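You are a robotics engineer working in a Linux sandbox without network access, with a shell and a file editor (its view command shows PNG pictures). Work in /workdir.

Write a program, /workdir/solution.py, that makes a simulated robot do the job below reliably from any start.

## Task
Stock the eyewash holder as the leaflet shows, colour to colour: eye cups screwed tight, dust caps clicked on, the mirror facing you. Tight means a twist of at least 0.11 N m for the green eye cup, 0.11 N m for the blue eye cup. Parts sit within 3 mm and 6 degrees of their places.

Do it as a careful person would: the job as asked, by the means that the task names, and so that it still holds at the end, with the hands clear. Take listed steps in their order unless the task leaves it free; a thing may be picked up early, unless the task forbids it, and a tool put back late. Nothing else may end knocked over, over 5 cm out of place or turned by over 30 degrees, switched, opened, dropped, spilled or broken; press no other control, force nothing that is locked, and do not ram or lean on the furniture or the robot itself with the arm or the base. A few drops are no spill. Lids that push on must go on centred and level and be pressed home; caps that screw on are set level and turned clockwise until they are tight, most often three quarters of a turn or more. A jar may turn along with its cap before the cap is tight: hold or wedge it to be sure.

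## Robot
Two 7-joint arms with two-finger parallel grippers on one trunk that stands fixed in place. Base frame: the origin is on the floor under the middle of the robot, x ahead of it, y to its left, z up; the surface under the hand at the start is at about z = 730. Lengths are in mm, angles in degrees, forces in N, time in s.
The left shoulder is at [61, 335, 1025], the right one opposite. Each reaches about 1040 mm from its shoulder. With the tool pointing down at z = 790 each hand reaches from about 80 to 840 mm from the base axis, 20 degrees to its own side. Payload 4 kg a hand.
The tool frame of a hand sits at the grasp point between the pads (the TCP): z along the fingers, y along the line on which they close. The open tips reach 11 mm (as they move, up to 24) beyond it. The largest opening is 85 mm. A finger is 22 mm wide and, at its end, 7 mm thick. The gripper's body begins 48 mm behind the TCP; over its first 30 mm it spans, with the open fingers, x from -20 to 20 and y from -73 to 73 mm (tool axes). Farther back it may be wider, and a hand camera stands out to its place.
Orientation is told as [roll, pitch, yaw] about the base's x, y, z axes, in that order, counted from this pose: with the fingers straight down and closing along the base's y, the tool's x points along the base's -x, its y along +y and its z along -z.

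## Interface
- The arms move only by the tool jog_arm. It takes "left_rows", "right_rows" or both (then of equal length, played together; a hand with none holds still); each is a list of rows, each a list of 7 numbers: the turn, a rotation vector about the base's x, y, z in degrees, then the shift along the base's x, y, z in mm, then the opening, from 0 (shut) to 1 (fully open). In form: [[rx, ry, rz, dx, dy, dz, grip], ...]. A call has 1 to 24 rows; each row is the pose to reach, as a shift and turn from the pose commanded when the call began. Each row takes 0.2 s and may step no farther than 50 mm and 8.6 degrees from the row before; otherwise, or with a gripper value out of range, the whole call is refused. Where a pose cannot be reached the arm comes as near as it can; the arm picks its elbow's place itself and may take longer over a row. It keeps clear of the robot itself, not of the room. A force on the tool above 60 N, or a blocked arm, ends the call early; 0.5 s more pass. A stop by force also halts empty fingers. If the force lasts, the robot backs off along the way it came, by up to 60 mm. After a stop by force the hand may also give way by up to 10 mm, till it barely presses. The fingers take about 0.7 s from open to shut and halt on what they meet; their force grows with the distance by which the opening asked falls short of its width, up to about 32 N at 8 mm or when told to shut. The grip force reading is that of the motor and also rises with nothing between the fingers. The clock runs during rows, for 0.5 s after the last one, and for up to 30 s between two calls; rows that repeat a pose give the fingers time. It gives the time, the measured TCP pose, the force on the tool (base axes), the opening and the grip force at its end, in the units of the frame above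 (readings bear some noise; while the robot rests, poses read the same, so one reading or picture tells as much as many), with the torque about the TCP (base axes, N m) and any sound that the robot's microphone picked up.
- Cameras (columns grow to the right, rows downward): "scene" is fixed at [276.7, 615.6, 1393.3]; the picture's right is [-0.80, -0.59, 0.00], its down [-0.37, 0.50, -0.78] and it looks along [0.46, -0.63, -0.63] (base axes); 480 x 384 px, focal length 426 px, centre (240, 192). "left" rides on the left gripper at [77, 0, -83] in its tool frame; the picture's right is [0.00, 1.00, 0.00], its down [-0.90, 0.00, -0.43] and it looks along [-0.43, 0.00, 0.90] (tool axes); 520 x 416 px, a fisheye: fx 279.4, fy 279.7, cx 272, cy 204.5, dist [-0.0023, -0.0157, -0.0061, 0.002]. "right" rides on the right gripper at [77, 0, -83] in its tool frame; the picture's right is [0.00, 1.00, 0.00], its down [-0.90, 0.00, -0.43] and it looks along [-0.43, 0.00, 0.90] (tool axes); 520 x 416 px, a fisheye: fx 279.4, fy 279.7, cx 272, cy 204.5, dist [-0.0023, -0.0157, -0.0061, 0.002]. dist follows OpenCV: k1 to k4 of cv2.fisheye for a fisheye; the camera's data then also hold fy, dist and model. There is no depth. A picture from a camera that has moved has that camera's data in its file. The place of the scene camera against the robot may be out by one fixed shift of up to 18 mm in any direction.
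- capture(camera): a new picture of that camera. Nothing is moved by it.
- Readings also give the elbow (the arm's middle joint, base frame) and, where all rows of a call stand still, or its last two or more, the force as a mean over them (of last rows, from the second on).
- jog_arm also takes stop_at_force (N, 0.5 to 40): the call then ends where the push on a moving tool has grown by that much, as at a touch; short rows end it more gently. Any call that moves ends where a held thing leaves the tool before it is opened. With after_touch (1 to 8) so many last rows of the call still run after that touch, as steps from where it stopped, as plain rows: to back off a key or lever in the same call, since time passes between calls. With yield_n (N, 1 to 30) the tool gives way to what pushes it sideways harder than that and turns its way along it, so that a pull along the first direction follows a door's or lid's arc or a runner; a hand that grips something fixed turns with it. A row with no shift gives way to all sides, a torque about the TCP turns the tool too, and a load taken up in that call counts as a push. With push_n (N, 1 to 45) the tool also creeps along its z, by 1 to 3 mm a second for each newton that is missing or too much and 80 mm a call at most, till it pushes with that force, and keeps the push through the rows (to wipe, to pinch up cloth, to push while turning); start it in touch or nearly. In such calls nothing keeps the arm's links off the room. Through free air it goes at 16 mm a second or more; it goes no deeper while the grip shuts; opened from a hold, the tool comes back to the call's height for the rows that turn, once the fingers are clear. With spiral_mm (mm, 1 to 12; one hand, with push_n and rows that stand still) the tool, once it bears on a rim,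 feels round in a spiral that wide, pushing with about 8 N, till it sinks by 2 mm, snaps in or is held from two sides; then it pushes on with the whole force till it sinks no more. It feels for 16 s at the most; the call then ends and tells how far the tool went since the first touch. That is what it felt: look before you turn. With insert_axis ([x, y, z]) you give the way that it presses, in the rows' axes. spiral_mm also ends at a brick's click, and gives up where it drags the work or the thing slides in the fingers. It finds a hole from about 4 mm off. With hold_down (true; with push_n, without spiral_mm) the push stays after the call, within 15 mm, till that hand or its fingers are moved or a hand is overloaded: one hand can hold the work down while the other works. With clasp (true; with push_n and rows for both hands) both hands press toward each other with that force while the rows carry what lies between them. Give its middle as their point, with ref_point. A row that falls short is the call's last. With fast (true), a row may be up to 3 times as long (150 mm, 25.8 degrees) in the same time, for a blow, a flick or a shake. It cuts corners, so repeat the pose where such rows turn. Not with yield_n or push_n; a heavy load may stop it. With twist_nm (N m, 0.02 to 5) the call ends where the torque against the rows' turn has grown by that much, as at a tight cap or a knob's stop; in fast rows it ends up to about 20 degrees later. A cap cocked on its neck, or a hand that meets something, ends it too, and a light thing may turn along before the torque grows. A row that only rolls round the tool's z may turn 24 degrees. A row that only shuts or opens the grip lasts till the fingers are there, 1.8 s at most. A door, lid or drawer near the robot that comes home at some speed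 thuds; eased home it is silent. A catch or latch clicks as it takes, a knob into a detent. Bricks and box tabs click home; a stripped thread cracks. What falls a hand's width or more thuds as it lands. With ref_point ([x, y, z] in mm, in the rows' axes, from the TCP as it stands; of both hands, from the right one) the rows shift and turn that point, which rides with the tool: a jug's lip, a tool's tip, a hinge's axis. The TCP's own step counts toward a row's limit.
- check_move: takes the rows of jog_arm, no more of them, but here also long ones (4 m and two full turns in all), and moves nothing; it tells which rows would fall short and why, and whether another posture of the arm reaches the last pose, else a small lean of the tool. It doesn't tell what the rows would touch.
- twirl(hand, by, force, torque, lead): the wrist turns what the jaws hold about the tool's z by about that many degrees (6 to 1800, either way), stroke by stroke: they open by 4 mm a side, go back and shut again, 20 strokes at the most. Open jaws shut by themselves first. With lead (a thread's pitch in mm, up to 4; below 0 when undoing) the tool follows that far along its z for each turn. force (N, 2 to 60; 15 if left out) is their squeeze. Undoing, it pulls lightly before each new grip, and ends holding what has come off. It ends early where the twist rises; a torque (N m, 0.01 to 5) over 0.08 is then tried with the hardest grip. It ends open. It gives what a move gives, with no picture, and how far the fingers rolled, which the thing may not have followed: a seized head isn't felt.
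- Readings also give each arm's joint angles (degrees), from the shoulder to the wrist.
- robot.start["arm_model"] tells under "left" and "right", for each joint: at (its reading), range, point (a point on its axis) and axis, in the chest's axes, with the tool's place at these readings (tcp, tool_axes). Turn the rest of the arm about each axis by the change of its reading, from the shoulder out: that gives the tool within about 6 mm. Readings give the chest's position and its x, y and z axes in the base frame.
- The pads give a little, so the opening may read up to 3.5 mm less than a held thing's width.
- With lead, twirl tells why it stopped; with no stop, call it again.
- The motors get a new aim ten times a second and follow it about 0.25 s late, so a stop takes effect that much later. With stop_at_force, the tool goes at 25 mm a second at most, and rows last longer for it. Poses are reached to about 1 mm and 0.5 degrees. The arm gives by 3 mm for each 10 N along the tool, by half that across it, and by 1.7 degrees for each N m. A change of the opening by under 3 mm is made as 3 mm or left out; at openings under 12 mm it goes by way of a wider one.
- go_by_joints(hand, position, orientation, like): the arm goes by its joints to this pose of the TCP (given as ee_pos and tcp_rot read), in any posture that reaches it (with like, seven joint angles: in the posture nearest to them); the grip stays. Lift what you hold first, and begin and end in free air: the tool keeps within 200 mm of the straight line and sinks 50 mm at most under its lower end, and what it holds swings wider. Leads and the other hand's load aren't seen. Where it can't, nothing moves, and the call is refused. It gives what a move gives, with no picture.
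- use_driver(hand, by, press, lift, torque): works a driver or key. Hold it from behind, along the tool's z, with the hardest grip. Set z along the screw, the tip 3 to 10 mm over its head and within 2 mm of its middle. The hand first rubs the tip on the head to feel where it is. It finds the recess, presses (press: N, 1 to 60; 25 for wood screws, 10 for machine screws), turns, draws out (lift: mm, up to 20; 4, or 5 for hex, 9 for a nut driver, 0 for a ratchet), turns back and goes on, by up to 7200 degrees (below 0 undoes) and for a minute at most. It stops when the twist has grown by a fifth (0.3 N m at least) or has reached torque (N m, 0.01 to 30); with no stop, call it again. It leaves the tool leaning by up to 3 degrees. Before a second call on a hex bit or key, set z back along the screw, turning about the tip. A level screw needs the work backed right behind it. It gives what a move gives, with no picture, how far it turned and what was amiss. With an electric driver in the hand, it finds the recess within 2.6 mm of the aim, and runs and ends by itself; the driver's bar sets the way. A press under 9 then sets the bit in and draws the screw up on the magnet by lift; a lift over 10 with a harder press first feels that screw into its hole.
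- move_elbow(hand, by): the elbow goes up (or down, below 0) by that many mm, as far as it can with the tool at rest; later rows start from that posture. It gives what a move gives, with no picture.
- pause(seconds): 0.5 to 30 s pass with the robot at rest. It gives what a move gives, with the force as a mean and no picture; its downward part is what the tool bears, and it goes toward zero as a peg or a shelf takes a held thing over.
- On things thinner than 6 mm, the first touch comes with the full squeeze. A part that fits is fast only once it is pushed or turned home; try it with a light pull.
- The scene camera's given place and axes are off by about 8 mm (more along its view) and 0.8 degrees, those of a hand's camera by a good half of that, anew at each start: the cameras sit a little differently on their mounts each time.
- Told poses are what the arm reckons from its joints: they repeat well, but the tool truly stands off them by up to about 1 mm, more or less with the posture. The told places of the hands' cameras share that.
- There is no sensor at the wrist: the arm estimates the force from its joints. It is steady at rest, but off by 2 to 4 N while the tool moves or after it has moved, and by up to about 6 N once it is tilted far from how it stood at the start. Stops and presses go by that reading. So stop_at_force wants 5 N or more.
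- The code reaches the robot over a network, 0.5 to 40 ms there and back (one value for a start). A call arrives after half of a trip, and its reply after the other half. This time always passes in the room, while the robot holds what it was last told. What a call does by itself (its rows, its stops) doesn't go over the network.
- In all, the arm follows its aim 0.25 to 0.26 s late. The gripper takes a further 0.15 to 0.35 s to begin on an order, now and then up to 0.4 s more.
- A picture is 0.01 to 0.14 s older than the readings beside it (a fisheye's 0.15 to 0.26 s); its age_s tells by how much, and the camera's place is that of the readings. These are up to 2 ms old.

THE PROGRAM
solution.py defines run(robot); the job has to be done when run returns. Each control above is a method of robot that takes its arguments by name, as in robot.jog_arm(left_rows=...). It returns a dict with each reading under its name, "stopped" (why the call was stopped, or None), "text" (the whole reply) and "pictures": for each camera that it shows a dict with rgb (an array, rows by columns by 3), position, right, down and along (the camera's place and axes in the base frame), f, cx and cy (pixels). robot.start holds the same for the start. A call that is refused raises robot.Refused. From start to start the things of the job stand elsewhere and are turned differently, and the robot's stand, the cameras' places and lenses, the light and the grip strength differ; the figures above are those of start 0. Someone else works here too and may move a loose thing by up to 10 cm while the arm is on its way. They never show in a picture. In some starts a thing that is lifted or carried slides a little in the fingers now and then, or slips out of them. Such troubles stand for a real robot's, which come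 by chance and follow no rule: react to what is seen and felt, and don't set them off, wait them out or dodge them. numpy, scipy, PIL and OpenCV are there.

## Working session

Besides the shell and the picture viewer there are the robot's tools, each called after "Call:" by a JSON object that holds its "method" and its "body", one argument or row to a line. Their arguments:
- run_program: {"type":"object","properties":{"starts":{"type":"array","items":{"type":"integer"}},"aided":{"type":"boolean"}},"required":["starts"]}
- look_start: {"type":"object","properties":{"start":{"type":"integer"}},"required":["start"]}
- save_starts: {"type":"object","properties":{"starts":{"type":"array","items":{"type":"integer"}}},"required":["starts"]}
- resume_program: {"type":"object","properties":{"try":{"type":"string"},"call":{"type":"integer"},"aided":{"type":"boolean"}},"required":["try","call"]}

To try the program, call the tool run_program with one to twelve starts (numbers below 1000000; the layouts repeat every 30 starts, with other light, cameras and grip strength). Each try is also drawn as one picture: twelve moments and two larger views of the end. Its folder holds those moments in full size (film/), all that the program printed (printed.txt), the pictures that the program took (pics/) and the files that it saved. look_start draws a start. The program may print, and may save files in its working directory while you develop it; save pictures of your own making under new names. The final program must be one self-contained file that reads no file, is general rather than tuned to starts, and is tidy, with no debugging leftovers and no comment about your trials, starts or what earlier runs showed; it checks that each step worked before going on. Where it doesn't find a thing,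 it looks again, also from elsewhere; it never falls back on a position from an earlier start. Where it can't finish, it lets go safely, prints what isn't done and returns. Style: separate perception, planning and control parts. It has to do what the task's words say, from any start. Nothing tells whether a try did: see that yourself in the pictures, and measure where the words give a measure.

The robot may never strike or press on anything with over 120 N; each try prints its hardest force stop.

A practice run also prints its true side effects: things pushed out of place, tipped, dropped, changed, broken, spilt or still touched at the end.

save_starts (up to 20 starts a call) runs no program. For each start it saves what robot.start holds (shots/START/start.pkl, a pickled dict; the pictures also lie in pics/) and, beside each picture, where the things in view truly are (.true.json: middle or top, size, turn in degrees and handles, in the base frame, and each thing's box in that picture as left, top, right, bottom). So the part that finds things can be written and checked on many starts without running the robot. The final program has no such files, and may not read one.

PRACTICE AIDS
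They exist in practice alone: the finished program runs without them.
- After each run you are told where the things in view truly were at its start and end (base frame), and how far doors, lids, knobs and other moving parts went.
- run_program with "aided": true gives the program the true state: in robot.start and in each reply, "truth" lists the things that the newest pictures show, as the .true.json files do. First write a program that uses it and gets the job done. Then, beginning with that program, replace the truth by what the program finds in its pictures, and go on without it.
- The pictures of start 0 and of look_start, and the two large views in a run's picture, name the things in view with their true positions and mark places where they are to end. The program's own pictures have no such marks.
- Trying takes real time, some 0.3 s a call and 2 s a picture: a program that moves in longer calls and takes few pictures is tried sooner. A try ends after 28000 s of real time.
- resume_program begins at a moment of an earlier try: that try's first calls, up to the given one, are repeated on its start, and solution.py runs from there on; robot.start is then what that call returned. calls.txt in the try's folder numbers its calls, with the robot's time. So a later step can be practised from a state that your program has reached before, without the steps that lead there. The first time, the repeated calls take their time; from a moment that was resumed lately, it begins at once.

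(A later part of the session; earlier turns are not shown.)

```bash
cd /workdir && cat src/f_job.py
```

```text
# ======================================================================================
# The job
# ======================================================================================

ATTEMPTS = 3
CUP_TORQUE = 0.2
CAP_FORCE = 51.0


class Job:
    """Stocks the holder step by step, and checks each step before the next."""

    def __init__(self, robot):
        self.link = Link(robot)
        self.hands = {name: Hand(self.link, name) for name in SIDE}
        self.scene = Scene()
        self.slots = leaflet()

    def run(self):
        """Do the job and return the names of what could not be done."""
        try:
            self.work()
        except Exception as error:  # whatever it was, the hands have to be cleared
            print(f"Cannot go on: {error}.")
        self.clear_hands()
        return [slot.name for slot in self.missing()]

    def work(self):
        self.get_ready()
        self.persist("turning the holder", self.turn_holder)
        for _ in range(2):
            for slot in self.missing():
                if slot.base is None or slot.base in self.scene.stocked:
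                    self.persist(slot.name, self.stock, slot)
            self.inspect()
            if not self.missing():
                return
            self.survey()

    def missing(self):
        return [slot for slot in self.slots if slot not in self.scene.stocked]

    def persist(self, name, step, *arguments):
        """Try a step; after trouble, clear the hands, look at everything anew and try again."""
        for _ in range(ATTEMPTS):
            try:
                step(*arguments)
                return
            except Trouble as trouble:
                print(f"{name}: {trouble}.")
                self.clear_hands()
                self.survey()

    # ---- Getting about

    def other(self, hand):
        return self.hands["right" if hand.name == "left" else "left"]

    def go(self, hand, pose, opening=None):
        """Bring a hand to a pose by a clear way."""
        things = self.scene.things()
        things.append(Thing(gripper(int(self.other(hand).width)), self.other(hand).frame))
        width = hand.width if hand.load else max(hand.width, opening or 0)
        hand.move(*route(hand.name, hand.pose, pose, min(width, FULL_OPENING), things, hand.load), opening=opening)

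    def park(self, hand):
        """Bring a hand home, in the working posture."""
        if sum(hand.pose.gap(home(hand.name))) > 1:
            self.go(hand, home(hand.name))
        if hand.flipped:
            hand.take_posture(home(hand.name))

    def use(self, name):
        """An empty hand to work with, once the other one is out of the way."""
        hand = self.hands[name]
        if hand.load:
            raise Trouble(f"the {name} hand still holds the {hand.load.kind.name}")
        self.park(self.other(hand))
        if hand.flipped:
            self.park(hand)
        return hand

    def clear_hands(self):
        for hand in sorted(self.hands.values(), key=lambda hand: hand.load is not None):
            self.let_go(hand)

    def let_go(self, hand):
        """Put down what a hand may hold and bring it home; if it is stuck, go home by the joints first."""
        for _ in range(ATTEMPTS):
            try:
                if hand.pose.position[2] < TABLE + 220:
                    hand.come_free()
                if hand.load:
                    self.set_down(hand)
                self.park(hand)
                return
            except Trouble as trouble:
                print(f"Clearing the {hand.name} hand: {trouble}.")
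            with suppress(Trouble):
                hand.move(drawn_in(hand.name, hand.pose.raised(max(0.0, 1020 - hand.pose.position[2]))))
            with suppress(Trouble):
                hand.take_posture(home(hand.name))

    def set_down(self, hand):
        """Stand the part in a hand on a bare part of the table; the mirror needs its stand."""
        scene, load = self.scene, hand.load
        if load.kind is MIRROR:
            self.return_to_stand(hand)
        else:
            pose = free_spot(hand.name, load, hand.pose, scene.trays, scene.things())
            self.go(hand, pose.raised(30))
            hand.feel(pose.raised(-25))
        frame = load.thing(hand.frame).frame
        scene.loose.append(Thing(load.kind, Frame.upright(*frame.origin[:2], scene.floor_at(frame.origin), frame.yaw)))
        self.release(hand, load.kind)

    def return_to_stand(self, hand):
        source = hand.load.source
        for aim in STAND_AIMS:
            pose = source.shifted(about_z(source.heading) @ aim)
            self.go(hand, pose.raised(MIRROR.stand + 12))
            hand.bring(np.zeros(3), pose.position)
            hand.feel(hand.pose.raised(-MIRROR.stand - 18))
            if hand.frame.origin[2] < source.position[2] + 0.6 * MIRROR.stand:
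                return
        raise Trouble("the mirror does not go back into its stand")

    # ---- Finding things

    def look_from(self, name, poses):
        hand, views = self.use(name), []
        for pose in poses:
            self.go(hand, pose, FULL_OPENING)
            views.append(hand.look())
        return views

    def get_ready(self):
        """Take up the working posture, get to know the cameras, and find everything."""
        for hand in self.hands.values():
            hand.take_posture(home(hand.name))
        self.survey([view for name in SIDE for view in self.calibrate_camera(name)])

    def calibrate_camera(self, name):
        """Calibrate a hand's camera on views of the table, and give these views."""
        camera, views = self.hands[name].camera, []
        for poses in (survey_poses(name), further_poses(name)):
            views += self.look_from(name, poses)
            camera.grey = grey_from_table(views)
            camera.mount, score = calibrate(views)
            if score > 0.65:
                for view in views:
                    view.set_mount(camera.mount)
                return views
        raise Trouble(f"the {name} camera could not be calibrated")

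    def look_further(self, find, views, what):
        """Add views from other places until a search succeeds."""
        for name in SIDE:
            views = views + self.look_from(name, further_poses(name))
            if find(views):
                return
        raise Trouble(f"{what} could not be found")

    def survey(self, views=None):
        """Find the holder, the trays and the parts that are still loose."""
        views = views or [view for name in SIDE for view in self.look_from(name, survey_poses(name))]
        if not self.scene.find_holder(views):
            self.look_further(self.scene.find_holder, views, "the holder")
        if not self.scene.trays and not self.scene.find_trays(views):
            self.look_further(self.scene.find_trays, views, "the trays")
        wanted = Counter(slot.kind for slot in self.missing())
        if not self.scene.find_parts(views, wanted):
            with suppress(Trouble):
                self.look_further(lambda more: self.scene.find_parts(more, wanted), views, "some parts")

    def view_holder(self, name):
        """A view into the holder from the front."""
        view, = self.look_from(name, [viewing_pose(name, self.scene.holder)])
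        if not self.scene.follow(view, self.scene.holder):
            raise Trouble("the holder is not where it was")
        return view

    # ---- The steps

    def turn_holder(self):
        """Set the holder between the trays with its front toward the robot."""
        scene, handling = self.scene, HANDLING[HOLDER]
        for _ in range(ATTEMPTS + 1):
            plan = plan_holder_move(scene.holder, scene.trays, scene.loose)
            if plan is None:
                return
            hand, way = self.use(plan[0]), plan[1]
            self.go(hand, drawn_in(hand.name, way[0].raised(60)), handling.opening)
            planned = scene.holder.frame
            if not scene.follow(hand.look(), scene.holder):
                raise Trouble("the holder is not where it was")
            change = scene.holder.frame @ planned.inverse()
            if np.linalg.norm(change.out(way[0].position) - way[0].position) > 4 or abs(change.yaw) > 3:
                continue
            hand.move(way[0].raised(36))
            if hand.feel(way[0]):
                hand.move(hand.pose.raised(40))
                raise Trouble("the fingers met something on the way to the back plate")
            self.close_on(hand, handling)
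            grip = hand.frame.inverse() @ scene.holder.frame
            try:
                hand.move(*(pose.raised(handling.lift + 6) for pose in way), step=15)
                hand.feel(way[-1].raised(-3), force=12)
            finally:
                carried = hand.frame @ grip
                scene.put_holder(Frame.upright(*carried.origin[:2], TABLE, carried.yaw))
                hand.grip(handling.release)
                hand.move(hand.pose.raised(40))
            self.view_holder(hand.name)
        raise Trouble("the holder does not come to face the robot")

    def stock(self, slot):
        """Fill one slot."""
        if slot in self.scene.stocked:
            return
        hand = self.take(slot)
        heard = len(self.link.sounds)
        self.put(hand, slot)
        if slot.kind in CUPS.values():
            self.screw_on(hand, slot)
        elif slot.kind in CAPS.values():
            self.click_on(hand, slot, heard)
        else:
            if slot.kind in PODS.values():
                self.line_up(hand)
            self.leave(hand, slot)
        self.confirm(hand, slot)
        print(f"The {slot.name} is in place.")

    def seat(self, slot):
        """Where a slot's part has to go, by what was last seen of what it sits in or on."""
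        if slot.base is None:
            return self.scene.holder.frame @ slot.seat
        return self.scene.stocked[slot.base].frame @ slot.base.seat.inverse() @ slot.seat

    def take(self, slot):
        """Pick up a part for a slot, and give the hand that holds it."""
        scene, handling = self.scene, HANDLING[slot.kind]
        parts = [part for part in scene.loose if part.kind is slot.kind]
        if not parts:
            raise Trouble("none is to be seen")
        for _ in range(ATTEMPTS + 1):
            part, transfer = choose_part(parts, slot, self.seat(slot), scene.things())
            hand = self.use(transfer.hand)
            if self.reach_for(hand, part, transfer):
                break
        else:
            raise Trouble("the fingers do not get around it")
        tool = hand.frame
        self.close_on(hand, handling)
        hand.load = Load.taken(part, hand.pose, tool, transfer.put)
        scene.loose.remove(part)
        hand.move(hand.pose.raised(handling.lift), step=10)
        return hand

    def reach_for(self, hand, part, transfer):
        """Bring the open fingers around a part.  If it has been moved meanwhile, stay above and tell so."""
        scene, handling, planned = self.scene, HANDLING[part.kind], replace(part)
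        grasp, entry = transfer.grasp(part), part.kind.height - handling.tips + 6
        self.go(hand, drawn_in(hand.name, grasp.raised(max(45, LOOKING_HEIGHT - grasp.position[2]))), handling.opening)
        if not scene.follow_around(hand.look(), part):
            raise Trouble("it is not where it was")
        if part.apart(planned) > 8:
            return False
        self.go(hand, transfer.grasp(part).raised(entry))
        blocked = hand.feel(transfer.grasp(part))
        seen = measure(hand.look(), part, scene.things(part, *scene.trays), span=3)
        if blocked or seen.score < FAINT:
            hand.move(hand.pose.raised(entry + 10))
            return False
        part.frame = seen.frame
        hand.bring(np.zeros(3), transfer.grasp(part).position)
        return True

    def close_on(self, hand, handling):
        width = hand.grip(handling.squeeze)
        if not handling.holds(width):
            hand.grip(handling.opening)
            hand.move(hand.pose.raised(45))
            raise Trouble(f"the fingers closed on {width:.0f} mm instead of {handling.width:.0f}")

    def look_while_holding(self, hand, slot):
        """Make sure that the part is still held, and measure anew where its seat is."""
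        scene, view = self.scene, hand.look()
        if not HANDLING[slot.kind].holds(hand.width):
            hand.load = None
            raise Trouble("it slipped out of the fingers")
        hiding = [hand.load.thing(view.tool)]
        seen = scene.follow(view, scene.holder, hiding)
        if slot.base is not None:
            seen = scene.follow(view, scene.stocked[slot.base], hiding)
        return seen

    def put(self, hand, slot):
        """Bring the part in the hand into its seat."""
        handling = HANDLING[slot.kind]
        rest = THREAD_LENGTH if slot.kind in CUPS.values() else 0.0

        def over_seat(height):
            return hand.load.pose_in(hand.name, self.seat(slot)).raised(rest + height)

        hover = handling.depth + (12 if slot.base is None else 25)
        self.go(hand, drawn_in(hand.name, over_seat(max(hover + 30, TABLE + 120 - self.seat(slot).origin[2]))))
        seen = self.look_while_holding(hand, slot)
        for aim in AIMS:
            self.go(hand, over_seat(hover))
            if not (self.look_while_holding(hand, slot) or seen):
                raise Trouble("its place is not to be seen")
            hand.move(over_seat(handling.depth + 8), step=10)
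            hand.bring(hand.load.grip.origin, self.seat(slot).origin + about_z(hand.pose.heading) @ aim)
            hand.feel(hand.pose.raised(-handling.depth - 14), force=7)
            short = hand.load.thing(hand.frame).frame.origin[2] - self.seat(slot).origin[2] - rest
            if short < max(4, handling.depth - 6):  # any less than on the rim: it has slid down in the fingers
                if handling.squeeze and self.scene.on_rim(hand.look(), slot.kind, self.seat(slot), handling.depth):
                    raise Trouble("it stayed on the rim and slid up in the fingers")
                return
            hand.move(hand.pose.raised(hover - short), step=10)
        raise Trouble("it does not go in")

    def line_up(self, hand):
        """Turn a pod in its socket until its tab lies along the row, if there is room for that."""
        view, load = hand.look(), hand.load
        pod = load.thing(view.tool)
        turn = tab_turn(view, pod)
        turned = replace(hand.pose, heading=hand.pose.heading - turn)
        turned = turned.shifted((hand.pose.axes - turned.axes) @ load.grip.origin)
        way = [hand.pose, turned, turned.raised(60)]
        if abs(turn) > 3 and passable(hand.name, way, HANDLING[load.kind].release, self.scene.things(), None, 1.5):
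            hand.move(turned, step=10)

    def release(self, hand, kind):
        hand.load = None
        hand.grip(HANDLING[kind].release)
        hand.move(hand.pose.raised(kind.height - HANDLING[kind].tips + 25), step=15)

    def leave(self, hand, slot):
        """Let go of a part that is in its seat."""
        self.scene.stocked[slot] = Thing(slot.kind, self.seat(slot))
        self.release(hand, slot.kind)

    def screw_on(self, hand, slot):
        """Tighten the cup that rests on its bottle, while the other hand holds the bottle."""
        helper = self.other(hand)
        swing, near, hold = steadying_poses(helper.name, self.scene.stocked[slot.base])
        self.go(helper, swing, 70)
        self.go(helper, near)
        try:
            helper.move(hold, step=15)
            helper.grip(0)
            self.tighten(hand, slot)
        finally:
            helper.grip(70)
            helper.move(near, step=15)
            helper.move(swing)
        self.park(helper)

    def tighten(self, hand, slot):
        """A cup that stops early, turns on and on or comes off at a light pull is taken off again."""
        load, hand.load, heading = hand.load, None, hand.pose.heading
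        rolled, tight = hand.screw(1.6 * THREAD_TURN, CUP_TORQUE)
        if tight and rolled > 0.8 * THREAD_TURN and hand.tug():
            self.leave(hand, slot)
        else:
            hand.screw(-rolled - 90, 2 * CUP_TORQUE)
            hand.grip(0)
            if hand.feel(hand.pose.raised(25)):
                raise Trouble("it neither screws tight nor comes off")
            hand.load = load
        hand.move(replace(hand.pose, heading=heading))
        if hand.load:
            raise Trouble("it does not screw tight")

    def click_on(self, hand, slot, heard):
        """Press the cap home with the shut fingertips.  A cap that does not click is taken off again."""
        def clicked():
            return any("snap" in sound or "click" in sound for sound in self.link.sounds[heard:])

        holding, load = hand.pose, hand.load
        self.release(hand, slot.kind)
        above = hand.pose.at(self.seat(slot).out(UP * (slot.kind.height + fingertip(0) + 8)))
        hand.move(above.raised(6), opening=0)
        hand.grip(0)
        hand.feel(above.raised(-14))
        hand.press(CAP_FORCE, clicked)
        hand.move(above.raised(20))
        if not clicked():
            hand.grip(HANDLING[slot.kind].opening)
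            hand.feel(holding)
            self.close_on(hand, HANDLING[slot.kind])
            hand.load = load
            hand.move(holding.raised(25), step=10)
            raise Trouble("it does not click")
        self.scene.stocked[slot] = Thing(slot.kind, self.seat(slot))

    def confirm(self, hand, slot):
        """See that the part is in its seat, if need be from a second place."""
        scene, view, thing = self.scene, hand.look(), self.scene.stocked[slot]
        scene.follow(view, scene.holder)
        if not (scene.follow(view, thing) or scene.follow(self.view_holder(hand.name), thing)):
            del scene.stocked[slot]
            raise Trouble("it is not to be seen in its place")
        if slot.base is None and thing.apart(Thing(slot.kind, self.seat(slot))) > 4:
            scene.loose.append(scene.stocked.pop(slot))
            raise Trouble("it sits askew")

    def inspect(self):
        """Look the holder over with both cameras, and strike off what is no longer in it."""
        views = [self.view_holder(name) for name in SIDE]
        for slot, thing in list(self.scene.stocked.items()):
            if all(self.scene.misses(view, thing) for view in views):
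                print(f"The {slot.name} is gone.")
                del self.scene.stocked[slot]


def run(robot):
    missing = Job(robot).run()
    print("Not done: " + ", ".join(missing) if missing else "The holder is stocked.")
```

View /workdir/tmp/a.png

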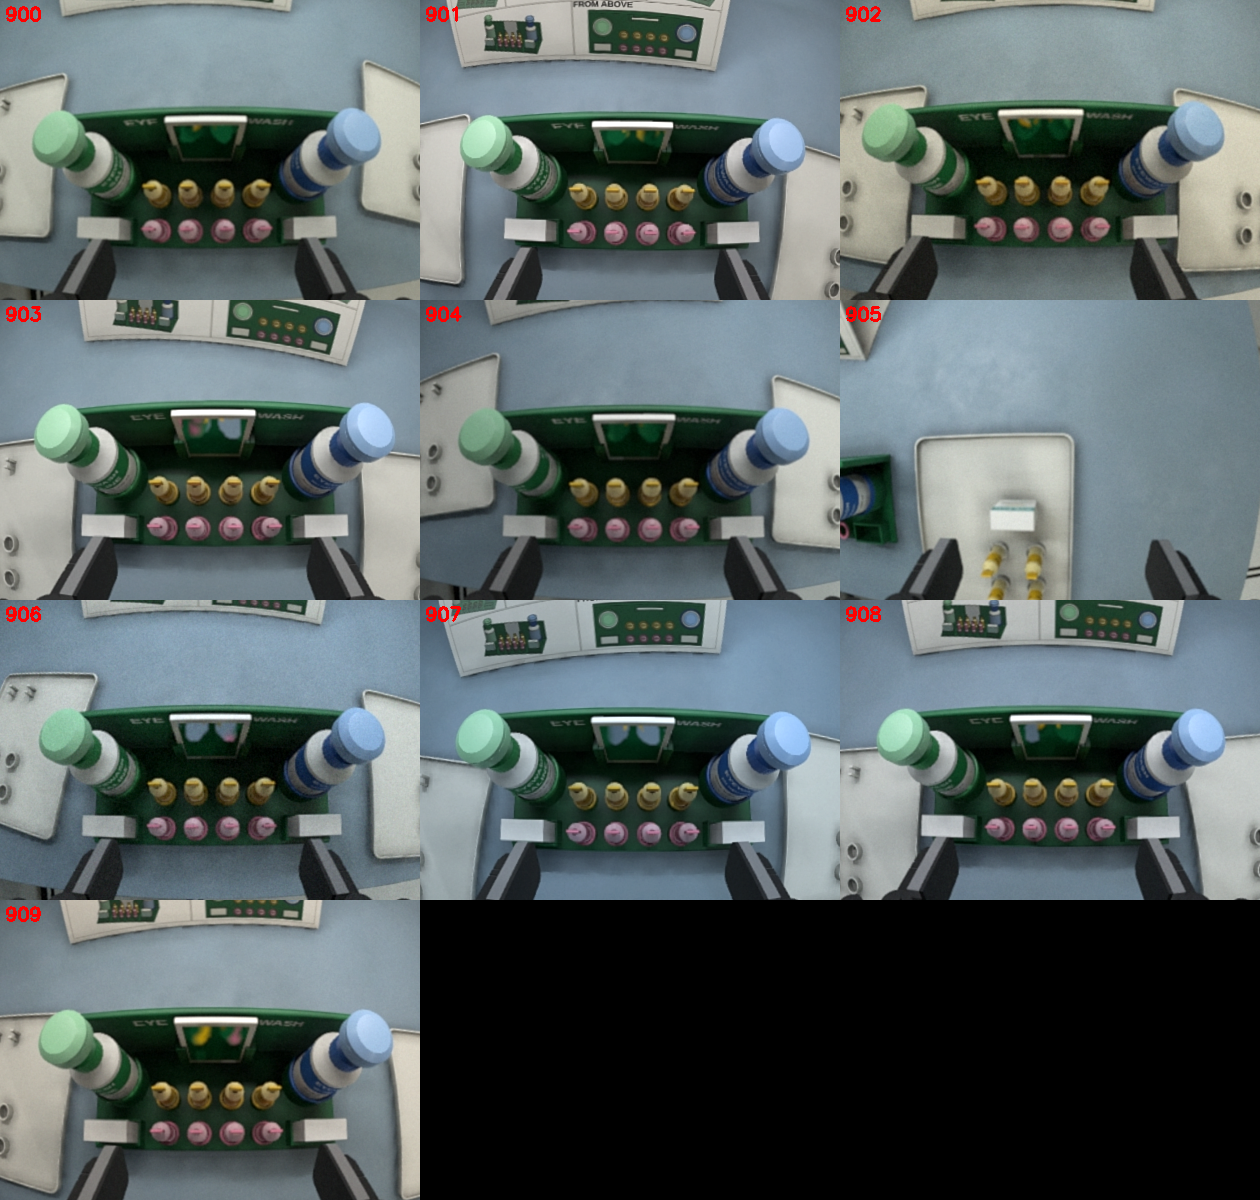

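```bash
cd /workdir && cat src/b_models.py
```

```text
# ======================================================================================
# Models: the shapes of the parts, of the holder and of the gripper
# ======================================================================================

class Solid:
    """A convex body between two polygons, perhaps with a bore right through it."""

    def __init__(self, bottom, top, colour=None, bore=None, traced=True):
        self.bottom, self.top, self.colour, self.bore, self.traced = bottom, top, colour, bore, traced
        corners = np.vstack([bottom, top])
        self.low, self.high = corners.min(0), corners.max(0)
        ahead = np.roll(bottom, -1, 0) - bottom
        normals = unit(np.vstack([np.cross(ahead, top - bottom), np.cross(ahead[0], ahead[1]),
                                  np.cross(ahead[0], ahead[1])]))
        anchors = np.vstack([bottom, bottom[0], top[0]])
        self.normals = normals * np.sign(((anchors - corners.mean(0)) * normals).sum(1))[:, None]
        self.offsets = (self.normals * anchors).sum(1)

    def distance(self, points):
        """Distance to the body (a little short of it off a corner), below 0 inside."""
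        outside = (points @ self.normals.T - self.offsets).max(-1)
        if self.bore is None:
            return outside
        return np.maximum(outside, -(points @ self.bore.normals[:-2].T - self.bore.offsets[:-2]).max(-1))

    def entry(self, eye, rays):
        """How far each ray goes before it meets the body, and the normal of the face it meets."""
        enter, leave, face_in, _ = _span(self.normals, self.offsets, eye, rays)
        normal = self.normals[face_in]
        if self.bore is not None:
            bore_in, bore_out, _, face_out = _span(self.bore.normals[:-2], self.bore.offsets[:-2], eye, rays)
            through = (bore_in < enter) & (enter < bore_out)
            enter = np.where(through, bore_out, enter)
            normal = np.where(through[:, None], -self.bore.normals[face_out], normal)
        return np.where((enter < leave) & (enter > 0), enter, np.inf), normal

    def edges(self, eye):
        """Both ends of every edge that could show from the eye."""
        facing = self.normals[:-2] @ eye > self.offsets[:-2]
        shows = (facing != np.roll(facing, 1)) | (len(facing) == 4)
        rims = [self.bottom, self.top] + ([self.bore.bottom, self.bore.top] if self.bore else [])
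        return (np.vstack(rims + [self.bottom[shows]]),
                np.vstack([np.roll(rim, -1, 0) for rim in rims] + [self.top[shows]]))

    def skin(self, spacing):
        """Points all over the outside, with their normals."""
        def steps(length):
            return np.linspace(0, 1, max(2, math.ceil(length / spacing) + 1))
        points, normals = [], []
        count = len(self.bottom)
        girth = np.linalg.norm(self.top[1] - self.top[0])
        for i in range(0, count, 1 if count == 4 else max(1, min(4, int(spacing / girth)))):
            j = (i + 1) % count
            for across in steps(np.linalg.norm(self.top[j] - self.top[i]))[:-1]:
                a = self.bottom[i] + across * (self.bottom[j] - self.bottom[i])
                b = self.top[i] + across * (self.top[j] - self.top[i])
                rows = [(a, b, i)]
                for rim, end, face in ((self.bottom, a, -2), (self.top, b, -1)):
                    inner = rim.mean(0) if self.bore is None else (
                        self.bore.bottom if face == -2 else self.bore.top)[i] + end - rim[i]
                    rows.append((end + 0.25 * (inner - end), end + 0.75 * (inner - end), face))
                for start, end, face in rows:
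                    line = start + np.outer(steps(np.linalg.norm(end - start)), end - start)
                    points.append(line)
                    normals.append(np.tile(self.normals[face], (len(line), 1)))
        return np.vstack(points), np.vstack(normals)


def _span(normals, offsets, eye, rays):
    """Where rays enter and leave the space inside some planes, and through which of them."""
    rate = rays @ normals.T
    reach = (offsets - normals @ eye) / np.where(np.abs(rate) < 1e-9, 1e-9, rate)
    going_in = np.where(rate <= -1e-9, reach, -np.inf)
    going_out = np.where(rate > -1e-9, reach, np.inf)
    return going_in.max(1), going_out.min(1), going_in.argmax(1), going_out.argmin(1)


def _circle(x, y, z, radius):
    angles = np.linspace(0, 2 * np.pi, 32, endpoint=False)
    return vec(x, y, z) + radius * 1.003 * np.column_stack([np.cos(angles), np.sin(angles), 0 * angles])


def _oblong(x, y, z):
    return np.array([[x[0], y[0], z], [x[1], y[0], z], [x[1], y[1], z], [x[0], y[1], z]], float)


def drum(z, radius, colour=None, at=(0, 0), bore=None, traced=True):
    """An upright cylinder, or a cone if two radii are given."""
    lower, upper = np.broadcast_to(radius, 2)
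    hole = bore and drum(z, bore, at=at)
    return Solid(_circle(*at, z[0], lower), _circle(*at, z[1], upper), colour, hole, traced)


def block(x, y, z, colour=None, wall=None, traced=True):
    x, y = sorted(x), sorted(y)
    hole = wall and block((x[0] + wall, x[1] - wall), (y[0] + wall, y[1] - wall), z)
    return Solid(_oblong(x, y, z[0]), _oblong(x, y, z[1]), colour, hole, traced)


def link(start, end, half_thickness, half_width):
    """A bar between two points of the y-z plane."""
    start, end = vec(0, *start), vec(0, *end)
    along = unit(end - start)
    across = np.cross(along, vec(1, 0, 0)) * half_thickness
    section = np.array([vec(i * half_width, 0, 0) + j * across for i, j in ((-1, -1), (1, -1), (1, 1), (-1, 1))])
    overhang = along * half_thickness * 0.7
    return Solid(start - overhang + section, end + overhang + section)


class Shape:
    """A rigid thing made of solids."""

    def __init__(self, solids):
        self.solids = solids
        self.low = np.min([s.low for s in solids], 0)
        self.high = np.max([s.high for s in solids], 0)
        self.middle = (self.low + self.high) / 2
        self.radius = np.linalg.norm(self.high - self.low) / 2

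    def distance(self, points, limit):
        """The least distance of some points to the shape, at most `limit`."""
        points = points[np.all((points > self.low - limit) & (points < self.high + limit), 1)]
        for solid in self.solids if len(points) else ():
            margin = max(limit, 0.0)
            near = points[np.all((points > solid.low - margin) & (points < solid.high + margin), 1)]
            if len(near):
                limit = min(limit, float(solid.distance(near).min()))
        return limit

    def cast(self, eye, rays):
        """For each ray: the distance to the first hit, the solid that is hit, and the normal there."""
        depths, normals = zip(*(solid.entry(eye, rays) for solid in self.solids))
        first, each = np.argmin(depths, 0), np.arange(len(rays))
        return np.array(depths)[first, each], first, np.array(normals)[first, each]

    @lru_cache(maxsize=None)
    def skin(self, spacing):
        """Points on the outside with their normals and the numbers of their solids."""
        points, normals = zip(*(solid.skin(spacing) for solid in self.solids))
        owner = np.repeat(np.arange(len(points)), [len(p) for p in points])
        points, normals = np.vstack(points), np.vstack(normals)
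        bare = np.min([solid.distance(points + 0.3 * normals) for solid in self.solids], 0) > 0
        return points[bare], normals[bare], owner[bare]


class Kind(Shape):
    """A sort of thing.  Its frame sits in the middle of its foot, with x along its length.

    `period` is the turn after which it looks the same (0 for round things).  `key` tells how to
    spot it: patches, each with its colour, height, length, width and place along y.
    `creased` marks light things, whose upper faces stand out against their own sides.
    `stand` is the height of the collar or posts that hold it upright on its tray.
    """

    def __init__(self, name, solids, key, period=0, creased=False, stand=0.0):
        super().__init__(solids)
        self.name, self.key, self.period, self.creased, self.stand = name, key, period, creased, stand
        self.height = self.high[2]


def bottle_kind(colour):
    return Kind(f"{colour} bottle", [
        drum((0, 62), 26, "white"), drum((62, 95), 26, colour), drum((95, 102), 26, "white"),
        drum((102, 115), (26, 13), "white"), drum((115, 130), 12, "white")],
        [("bright", 112, 44, 44, 0)], creased=True)


def cup_kind(colour):
    return Kind(f"{colour} eye cup", [
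        drum((0, 19), 16, colour, bore=12.5), drum((19, 34), (13, 17.8), colour, bore=(9, 15.5)),
        drum((34, 42), 17.8, colour, bore=15.8)], [(colour, 28, 32, 32, 0)])


def cap_kind(colour):
    return Kind(f"{colour} dust cap", [
        drum((0, 15), 20.7, f"pale {colour}"), drum((15, 19), (20.7, 15.5), f"pale {colour}")],
        [(f"pale {colour}", 12, 38, 38, 0)])


def pod_kind(colour):
    pale = f"pale {colour}"
    return Kind(f"{colour} pod", [
        drum((0, 35), 9, pale), drum((35, 59), 9, colour), drum((59, 63), 9, pale), drum((63, 71), (9, 4), pale),
        block((-6, 6), (-1.5, 1.5), (71, 82), colour)], [(colour, 58, 18, 18, 0)], stand=14)


BOTTLES = {colour: bottle_kind(colour) for colour in ("green", "blue")}
CUPS = {colour: cup_kind(colour) for colour in ("green", "blue")}
CAPS = {colour: cap_kind(colour) for colour in ("green", "blue")}
PODS = {colour: pod_kind(colour) for colour in ("yellow", "pink")}
PACK = Kind("eye pad pack", [block((-24, 24), (-11, 11), (0, 62), "white")],
            [("bright", 62, 48, 22, 0)], period=180, creased=True)
MIRROR = Kind("mirror", [block((-35, 35), (-3, 3), (0, 118), "white")],
              [("bright", 118, 70, 6, 0)], period=180, creased=True, stand=25)

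TRAY_FLOOR = 4.0
TRAY = Kind("tray", [
    block((-102, 102), (-122, 122), (0, TRAY_FLOOR), "white", traced=False),
    block((-104, 104), (-124, 124), (TRAY_FLOOR, 13), "white", wall=4)], [("white", 10, 208, 248, 0)], period=180)

HOLDER_FLOOR = 8.0
WELLS = {"green": (-112, 17), "blue": (112, 17)}
SOCKETS = {colour: [(x, y) for x in (-54, 54, -18, 18)] for colour, y in (("yellow", -5), ("pink", -45))}
POCKETS = [(-112, -45), (112, -45)]
RAILS = (0, 45)
PLATE = (57.5, 64.3)
SOCKET_RIM, WELL_RIM, POCKET_RIM, RAIL_RIM = 29.4, 46.1, 31.0, 70.0


def holder_kind():
    solids = [block((-149.6, 149.6), (-65, 65), (0, 7.5), "green"), block((-149, 149), PLATE, (7.5, 111), "green")]
    for colour, places in SOCKETS.items():
        for at in places:
            solids += [drum((7.5, 27.4), 13.1, "green", at, bore=9.55, traced=False),
                       drum((27.4, SOCKET_RIM), 13.27, colour, at, bore=9.45)]
    for colour, at in WELLS.items():
        solids += [drum((7.5, 43), 30.9, "green", at, bore=27.1, traced=False),
                   drum((43, WELL_RIM), 31.1, colour, at, bore=27)]
    for x, y in POCKETS:
        solids.append(block((x - 27.9, x + 27.9), (y - 15, y + 15), (7.5, POCKET_RIM), "green", wall=3))
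    for side in (-1, 1):
        solids.append(block((side * 30, side * 41), (38, 52), (7.5, RAIL_RIM), "green", traced=False))
    rows = [(colour, SOCKET_RIM, 134, 26, places[0][1]) for colour, places in SOCKETS.items()]
    return Kind("holder", solids, rows, period=360)


HOLDER = holder_kind()

FULL_OPENING, FINGER_WIDTH = 85.0, 22.0

# Straight edges on one side of the fully open gripper, in the tool frame: pad, links and palm.
GRIPPER_EDGES = np.array([
    [(11, 43.87, 5), (11, 43.8, -26)], [(11, 48.92, 5), (11, 48.97, -26)], [(11, 44.8, -26.5), (11, 48.1, -26.54)],
    [(7, 42.46, 10.85), (-7, 42.44, 10.82)], [(-10.88, 42.5, 6), (-10.91, 42.45, -25)],
    [(12.4, 72.67, -43.1), (12.2, 70.91, -58.11)], [(7, 66.11, -33.1), (6.93, 61.56, -31.36)],
    [(9.81, 14.98, -48.25), (9.76, 8.38, -48.23)], [(9.83, 5.86, -48.81), (9.62, 1.56, -49.86)]])


def fingertip(opening):
    """How far the fingertips reach beyond the TCP."""
    return math.sqrt(57.5 ** 2 - (opening / 2 - 5.7) ** 2) - 33


@lru_cache(maxsize=None)
def gripper(opening):
    """The hand in its tool frame, at an opening in whole mm."""
    tip, half = fingertip(opening), opening / 2
    swing = math.radians(45.8 * (1 - opening / 85))
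    solids = [block((-15, 15), (-25, 25), (-66, -48)), block((-20, 20), (-42, 42), (-100, -66)),
              drum((-150, -100), 39), drum((-300, -150), 44), block((62, 104), (-16, 16), (-114, -81)),
              block((39, 64), (-6, 6), (-126, -102)), block((40, 86), (-46, 46), (-170, -145)),
              block((-55, -32), (-16, 16), (-120, -82))]
    for side in (-1, 1):
        knuckle, heel = (side * (half + 7.5), tip - 44.5), (side * (half + 25.5), tip - 51)
        crank = (side * (30.6 + 31.5 * math.cos(swing) + 4.1 * math.sin(swing)),
                 -83.5 + 31.5 * math.sin(swing) - 4.1 * math.cos(swing))
        solids += [block((-11, 11), (side * half, side * (half + 7.5)), (tip - 39, tip)),
                   link((side * 13.2, -77.5), knuckle, 6.3, 19.5), link(knuckle, heel, 6, 13.5),
                   link(heel, crank, 6, 13.5), link(crank, (side * 30.6, -83.5), 7, 8)]
    return Shape(solids)


@dataclass(eq=False)
class Thing:
    """A shape at a place.  From a picture it also has a score and the share of it that was in sight."""
    kind: Shape
    frame: Frame
    score: float = 1.0
    in_sight: float = 1.0

    @property
    def merit(self):
        return self.score * float(ramp(self.in_sight, 0.1, 0.6))

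    def apart(self, other):
        return float(np.linalg.norm((self.frame.origin - other.frame.origin)[:2]))

    @property
    def middle(self):
        return self.frame.out(self.kind.middle)

    @property
    def top(self):
        return self.middle[2] + np.abs(self.frame.axes[2]) @ (self.kind.high - self.kind.middle)

    def depth(self, eye, rays):
        """How far rays from an eye go before they meet the thing."""
        depth = np.full(len(rays), np.inf)
        to_middle = self.middle - eye
        near = to_middle @ to_middle - (rays @ to_middle) ** 2 < self.kind.radius ** 2
        if near.any():
            depth[near] = self.kind.cast(self.frame.into(eye), rays[near] @ self.frame.axes)[0]
        return depth
```

```bash
cd /workdir && cat src/d_planning.py
```

```text
# ======================================================================================
# Planning
# ======================================================================================

@dataclass(frozen=True)
class Handling:
    """How a kind of thing is held and put in.

    The fingers close on `width`, reach down to `tips` above its foot, and have its middle line `inset`
    behind their ends.  `bearings` are the hand's headings against the thing's length (None: any).
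    `lift` frees it from where it stands, and `depth` is how far it goes into its seat.
    `squeeze` is the opening that is asked for while holding it: a carton only bears a light grip.
    """
    width: float
    tips: float
    inset: float
    opening: int
    release: int
    pitches: tuple
    bearings: tuple = None
    lift: float = 20.0
    depth: float = 0.0
    squeeze: float = 0.0

    def holds(self, width):
        """Whether fingers that stand so far apart have the thing between them."""
        return max(self.width - 4.5, self.squeeze + 1.3) < width < self.width + 2.5

    def pose(self, foot, heading, pitch):
        """The pose in which the hand holds a thing whose foot is at a point."""
        lean = math.radians(abs(pitch))
        height = self.tips + self.inset * math.cos(lean) + FINGER_WIDTH / 2 * math.sin(lean)
        return Pose(foot + UP * height, heading, pitch).backed(fingertip(self.width) - self.inset)


ALONG = (0, 180)
HANDLING = {
    HOLDER: Handling(8, 81, 15, 34, 34, (0, 15, -15, 25, -25), ALONG, lift=8),
    MIRROR: Handling(6, 106, 6, 26, 18, (0, 12, -12, 24, -24), ALONG, lift=32, depth=RAIL_RIM - HOLDER_FLOOR),
    PACK: Handling(48, 36, 14, 64, 58, (35, 42, 28, 50, 20), (90,), depth=POCKET_RIM - HOLDER_FLOOR, squeeze=44.5),
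    **{kind: Handling(52, 61, 19, 74, 66, (30, 40, 20, 50), depth=WELL_RIM - HOLDER_FLOOR)
       for kind in BOTTLES.values()},
    **{kind: Handling(35.6, 17, 0, 54, 48, (0,)) for kind in CUPS.values()},
    **{kind: Handling(42, 3, 0, 56, 54, (0,), depth=7) for kind in CAPS.values()},
    **{kind: Handling(18, 45, 12, 30, 26, (25, 18, 32, 10, 40), (90, 75, 105, 60, 120, 45, 135),
                      depth=SOCKET_RIM - HOLDER_FLOOR) for kind in PODS.values()}}

NECK_TOP, CAP_OVER_CUP = 122.0, 32.5
THREAD_TURN, THREAD_PITCH, THREAD_LENGTH = 720.0, 3.0, 6.0
LOOKING_HEIGHT = TABLE + 160

# Where to aim in turn, along and across the hand's heading: the middle, then a ring around it.
# The arm sags forward a little as it comes down.
AIMS = [vec(-0.5, 0, 0) + offset for offset in (
    np.zeros(3), *(about_z(angle) @ vec(1.3, 0, 0) for angle in (180, 300, 60, 240, 120, 0)))]

# The mirror leans in its stand, so the stand's gap lies to one side or the other of where it is gripped.
STAND_AIMS = [vec(0, side * offset, 0) for side in (1, -1) for offset in (3.0, 2.3, 3.7, 1.5, 0.5)]


@dataclass(frozen=True, eq=False)
class Slot:
    """Where a part belongs: its seat in the holder's frame, and the slot that it sits on, if any."""
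    name: str
    kind: Kind
    seat: Frame
    base: "Slot" = None


def leaflet():
    """The slots in the order in which the leaflet fills them."""
    def slot(kind, x, y, z=HOLDER_FLOOR, base=None, number=""):
        return Slot(f"{kind.name} {number}".strip(), kind, Frame.upright(x, y, z), base)
    cup_foot = HOLDER_FLOOR + NECK_TOP - THREAD_LENGTH
    bottles = [slot(BOTTLES[colour], *at) for colour, at in WELLS.items()]
    cups = [slot(CUPS[colour], *at, cup_foot, base) for (colour, at), base in zip(WELLS.items(), bottles)]
    caps = [slot(CAPS[colour], *at, cup_foot + CAP_OVER_CUP, base) for (colour, at), base in zip(WELLS.items(), cups)]
    pods = [slot(PODS[colour], *at, number=i + 1) for colour, row in SOCKETS.items() for i, at in enumerate(row)]
    packs = [slot(PACK, *at, number=i + 1) for i, at in enumerate(POCKETS)]
    return [*bottles, *cups, *caps, slot(MIRROR, *RAILS), *pods, *packs]


def home(hand):
    return Pose(vec(520, 330 * SIDE[hand], 1050), 0, 15)


def survey_poses(hand):
    """Poses from which a hand's camera sees its half of the table."""
    side = SIDE[hand]
    return [Pose(vec(580, 50 * side, 1040), 0, 20), Pose(vec(690, 270 * side, 1020), 0, 32), home(hand)]


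def further_poses(hand):
    side = SIDE[hand]
    return [Pose(vec(470, 200 * side, 1000), 0, 10), Pose(vec(740, 100 * side, 1000), 0, 40),
            Pose(vec(720, 430 * side, 1000), 0, 35), Pose(vec(600, 380 * side, 980), 0, 15)]


def within_range(hand, heading):
    """The same heading, counted so that the wrist can turn there."""
    middle = -30 * SIDE[hand]
    return middle + wrap(heading - middle)


def strain(hand, pose):
    """0 for an easy pose, up to 1 at a joint's limit, and infinite beyond."""
    joints = arm_joints(hand, pose)
    if joints is None or abs(pose.heading + 30 * SIDE[hand]) > 150:
        return math.inf
    wrist = min(joints[5] - 8, 170 - abs(joints[4]), 170 - abs(joints[6]))
    if joints[5] < 40 or abs(joints[4]) > 150:  # the arm gets there through the stretched wrist
        wrist = max(wrist, 7)
    margin = min(joints[3] - 8, 2 * (142 - joints[3]), 114 - joints[5], wrist)
    return math.inf if margin < 0 else max(0.0, 1 - margin / 20)


def drawn_in(hand, pose):
    """The pose, moved toward or away from the shoulder as far as it takes to be reached with ease."""
    outward = unit((pose.position - shoulder(hand)) * [1, 1, 0])
    options = [pose.shifted(outward * shift) for shift in (0, -15, 15, -30, 30, -50, 50, -80, 80, -120)]
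    return next((option for option in options if strain(hand, option) < 0.7), pose)


@dataclass(frozen=True, eq=False)
class Load:
    """A thing in the hand: its place in the tool frame, the hand's bearing to it, and where it was taken."""
    kind: Kind
    grip: Frame
    bearing: float
    source: Pose

    @staticmethod
    def taken(part, pose, tool, bearing):
        """An upright part as it sits between the fingers once they have closed on it."""
        up = UP @ tool.axes
        axes = Pose(tool.origin, bearing, math.degrees(math.atan2(up[0], -up[2]))).axes.T
        return Load(part.kind, Frame(tool.into(part.frame.origin) * [1, 0, 1], axes), bearing, pose.at(tool.origin))

    def slid(self, drop):
        return replace(self, grip=self.grip @ Frame.upright(0, 0, -drop))

    def thing(self, tool):
        return Thing(self.kind, tool @ self.grip)

    def pose_for(self, foot, heading):
        """The pose of the hand that stands the thing upright with its foot at a point."""
        up = self.grip.axes[:, 2]
        pose = Pose(foot, heading, math.degrees(math.atan2(up[0], -up[2])))
        return pose.shifted(-pose.axes @ self.grip.origin)

    def pose_in(self, hand, seat):
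        return self.pose_for(seat.origin, within_range(hand, seat.yaw + self.bearing))


@lru_cache(maxsize=None)
def hand_points(opening):
    near, far = gripper(opening).skin(4.0)[0], gripper(opening).skin(10.0)[0]
    return np.vstack([near[near[:, 2] > -60], far[far[:, 2] <= -60]])


def clearance(pose, opening, things, load=None, limit=15.0):
    """The gap between the hand with its load and the things, up to a limit."""
    points = hand_points(int(round(opening)))
    if load:
        points = np.vstack([points, load.grip.out(load.kind.skin(5.0)[0])])
    points = pose.frame.out(points)
    limit = min(limit, points[:, 2].min() - TABLE + 6)
    for thing in things:
        low = points[points[:, 2] < thing.top + limit]
        if len(low):
            limit = thing.kind.distance(thing.frame.into(low), limit)
    return limit


def passable(hand, poses, opening, things, load, margin):
    """Whether the straight lines between some poses stay within reach and keep a margin."""
    for start, end in zip(poses, poses[1:]):
        distance, angle = start.gap(end)
        shares = np.linspace(0, 1, 2 + int(distance / 14 + angle / 8))[1:]
        steps = [start.toward(end, share) for share in shares]
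        if any(strain(hand, step) > 1 for step in steps[:-1]) or any(
                clearance(step, opening, things, load, margin) < margin for step in steps):
            return False
    return True


def route(hand, start, end, opening, things, load=None):
    """Poses that lead from start to end over the things, if possible with room for a load to slide down."""
    room = [min(8, clearance(pose, opening, things, load) - 2) for pose in (start, end)]
    allowances = [(load, 18), (load, 8)]
    if load and np.linalg.norm((end.position - start.position)[:2]) > 20:
        allowances.insert(0, (load.slid(15), 18))
    if passable(hand, [start, end], opening, things, allowances[0][0], 15):
        return [end]
    heights = np.arange(min(start.position[2], end.position[2]), 1060, 15)
    for (carried, margin), height in itertools.product(allowances, heights):
        up, down = (drawn_in(hand, pose.raised(max(0, height - pose.position[2]))) for pose in (start, end))
        middle = drawn_in(hand, up.toward(down, 0.5))
        across = [up, down] if np.allclose(middle.position, up.toward(down, 0.5).position) else [up, middle, down]
        if (max(strain(hand, up), strain(hand, down)) <= 1
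                and min(clearance(pose, opening, things, carried, margin) for pose in across) >= margin
                and passable(hand, across, opening, things, carried, margin)
                and passable(hand, [start, up], opening, things, load, room[0])
                and passable(hand, [down, end], opening, things, load, room[1])):
            poses = [start, *across, end]
            return [b for a, b in zip(poses, poses[1:]) if sum(a.gap(b)) > 0.5 or b is end]
    raise Trouble(f"the {hand} hand finds no clear way")


def grasp_cost(hand, pose, opening, things, rise):
    """How tight and how strained it is to come down to a pose from `rise` above it."""
    effort = max(strain(hand, pose), strain(hand, pose.raised(rise)))
    if effort > 1:
        return math.inf
    gap = 12.0
    for height in (0, 20, 45):
        gap = clearance(pose.raised(height), opening, things, limit=gap)
    return math.inf if gap < 0.5 else 4 * effort + 24 / gap


@dataclass(frozen=True)
class Transfer:
    """The way to move a part: by which hand, at what pitch, and the bearings for taking and for putting."""
    hand: str
    pitch: float
    take: float
    put: float
    cost: float

    def grasp(self, part):
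        heading = within_range(self.hand, part.frame.yaw + self.take)
        return HANDLING[part.kind].pose(part.frame.origin, heading, self.pitch)


def plan_transfer(hand, part, seat, things):
    """The easiest way for a hand to bring a part to a seat, or None."""
    handling = HANDLING[part.kind]

    def cost(frame, bearing, pitch, opening, rise):
        pose = handling.pose(frame.origin, within_range(hand, frame.yaw + bearing), pitch)
        return grasp_cost(hand, pose, opening, things, rise) + abs(pose.heading + 20 * SIDE[hand]) / 200

    best = None
    for rank, pitch in enumerate(handling.pitches):
        bearings = handling.bearings or range(0, 360, 15)
        put = {b: cost(seat, b, pitch, handling.release, handling.depth + 25) for b in bearings}
        take = {b: cost(part.frame, b, pitch, handling.opening, 16) for b in bearings}
        pairs = zip(bearings, bearings) if handling.bearings else [(min(take, key=take.get), min(put, key=put.get))]
        for a, b in pairs:
            total = take[a] + put[b] + 0.4 * rank
            if total < (best.cost if best else math.inf):
                best = Transfer(hand, pitch, a, b, total)
    return best


def choose_part(parts, slot, seat, things):
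    """The part to take for a slot, and how.

    The hand on the part's side is preferred; a cup is for the hand on its bottle's side.
    """
    options = []
    for part in parts:
        others = [thing for thing in things if thing is not part]
        hands = sorted(SIDE, key=lambda name: -SIDE[name] * part.frame.origin[1])
        if slot.kind in CUPS.values():
            hands = [name for name in SIDE if SIDE[name] * slot.seat.origin[0] < 0]
        transfer = next(filter(None, (plan_transfer(hand, part, seat, others) for hand in hands)), None)
        if transfer:
            options.append((transfer.cost + np.linalg.norm(part.frame.origin - seat.origin) / 40, part, transfer))
    if not options:
        raise Trouble("no hand can bring it to its place")
    return min(options, key=lambda option: option[0])[1:]


def steadying_poses(hand, bottle):
    """The poses by which a hand comes to hold a bottle from the front, under the hand that turns its cup.

    The first one swings the fingers outward, so that the wrist stays bent while they come up.
    """
    side = SIDE[hand]
    hold = Pose(bottle.frame.origin + UP * 72, -25 * side, 58, -180 * side)
    near = hold.backed(75)
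    return Pose(near.position + vec(-30, 150 * side, 80), 35 * side, 35, -130 * side), near, hold


def viewing_pose(hand, holder):
    """A pose from which a hand's camera looks into the holder from the front."""
    return drawn_in(hand, Pose(holder.frame.out(vec(0, -70, 225)), 0, 35))


def free_spot(hand, load, start, trays, things):
    """A pose near the present one that stands the load on a bare part of the table."""
    front = min(tray.frame.origin[0] for tray in trays) - TRAY.high[1] + 40
    spots = level_grid((front, 850), (-450, 451), 15.0, TABLE).reshape(-1, 3)
    gaps = np.min([(np.abs(thing.frame.into(spots) - thing.kind.middle) - thing.kind.high + thing.kind.middle)
                   [:, :2].max(1) for thing in things], 0)
    costs = np.linalg.norm(spots - start.position, axis=1) / 8 - np.minimum(gaps, 75)
    for i in np.argsort(costs):
        pose = load.pose_for(spots[i], within_range(hand, start.heading))
        if gaps[i] > load.kind.high[0] + 10 and grasp_cost(hand, pose, HANDLING[load.kind].opening, things, 50) < 7:
            return pose
    raise Trouble("there is no room to put it down")


def footprint_gaps(places, obstacles):
    """For each place of the holder (x, y, yaw): its gap to some points on the table."""
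    turn = np.radians(places[:, 2:])
    x, y = obstacles[:, 0] - places[:, :1], obstacles[:, 1] - places[:, 1:2]
    beyond = np.abs([x * np.cos(turn) + y * np.sin(turn), y * np.cos(turn) - x * np.sin(turn)])
    return (beyond - HOLDER.high[:2, None, None]).max(0).min(1)


def plan_holder_move(holder, trays, loose):
    """How to bring the holder between the trays, facing the robot: a hand and its poses.

    Gives None if it stands well already.
    """
    handling, here = HANDLING[HOLDER], vec(*holder.frame.origin[:2], holder.frame.yaw)
    obstacles = np.vstack([thing.frame.out(thing.kind.skin(14.0)[0]) for thing in (*trays, *loose)])
    obstacles = np.unique(np.round(obstacles[:, :2] / 5), axis=0) * 5
    front = min(tray.frame.origin[0] for tray in trays) - TRAY.high[1]
    wanted = vec(max(580, front + 40), np.mean([tray.frame.origin[1] for tray in trays]) / 2, -90)
    goals = wanted + level_grid((-20, 41), (-100, 101), 10.0, 0.0).reshape(-1, 3)
    merits = np.minimum(footprint_gaps(goals, obstacles), 28) - np.linalg.norm(goals - wanted, axis=1) / 5
    goal = goals[merits.argmax()]
    if np.linalg.norm((here - goal)[:2]) < 25 and abs(wrap(here[2] + 90)) < 6:
        return None

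    def gap(path):
        places = np.vstack([np.linspace(a, b, 2 + int(np.abs(b - a).max() / 8)) for a, b in zip(path, path[1:])])
        gaps = footprint_gaps(places, obstacles)
        return 30.0 if gaps.min() > 30 else gaps.min() + 0.1 * np.minimum(gaps, 30).mean() - 3

    def carry(path):
        """The least strained way of holding the plate all along a path."""
        for pitch, hand, bearing in itertools.product(handling.pitches, SIDE, handling.bearings):
            turned = within_range(hand, here[2] + bearing) - here[2]
            way = [handling.pose(Frame.upright(x, y, TABLE, yaw).out(vec(0, np.mean(PLATE), 0)), yaw + turned, pitch)
                   for x, y, yaw in path]
            if all(strain(hand, pose.raised(40)) <= 1 for pose in way):
                effort = max(strain(hand, a.toward(b, share).raised(rise)) for a, b in zip(way, way[1:])
                             for share in np.linspace(0, 1, 7) for rise in (0, 40))
                yield 8 * effort + abs(pitch) / 8, hand, way

    short_way, paths = wrap(-90 - here[2]), []
    pivots = level_grid((goal[0] - 20, here[0] + 41), (goal[1] - 80, goal[1] + 81), 20.0, 0.0).reshape(-1, 3)
    for turn in (short_way, short_way - math.copysign(360, short_way)):
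        end = vec(*goal[:2], here[2] + turn)
        paths += [[here, end]] + [[here, vec(x, y, here[2]), vec(x, y, end[2]), end]
                                  for x, y, _ in (here, goal, *pivots)]
    gaps = [gap(path) for path in paths]
    costs = [np.linalg.norm(np.diff(path, axis=0), axis=1).sum() / 60 - room for path, room in zip(paths, gaps)]
    best = (math.inf, None, None)
    for i in np.argsort(costs):
        if gaps[i] > 2 and costs[i] < best[0] - 3:
            for effort, hand, way in sorted(carry(paths[i]), key=lambda option: option[0]):
                if costs[i] + effort < best[0] and passable(hand, way, handling.opening, loose, None, 8):
                    best = (costs[i] + effort, hand, way)
    if best[1] is None:
        raise Trouble("there is no room to turn the holder")
    return best[1:]
```

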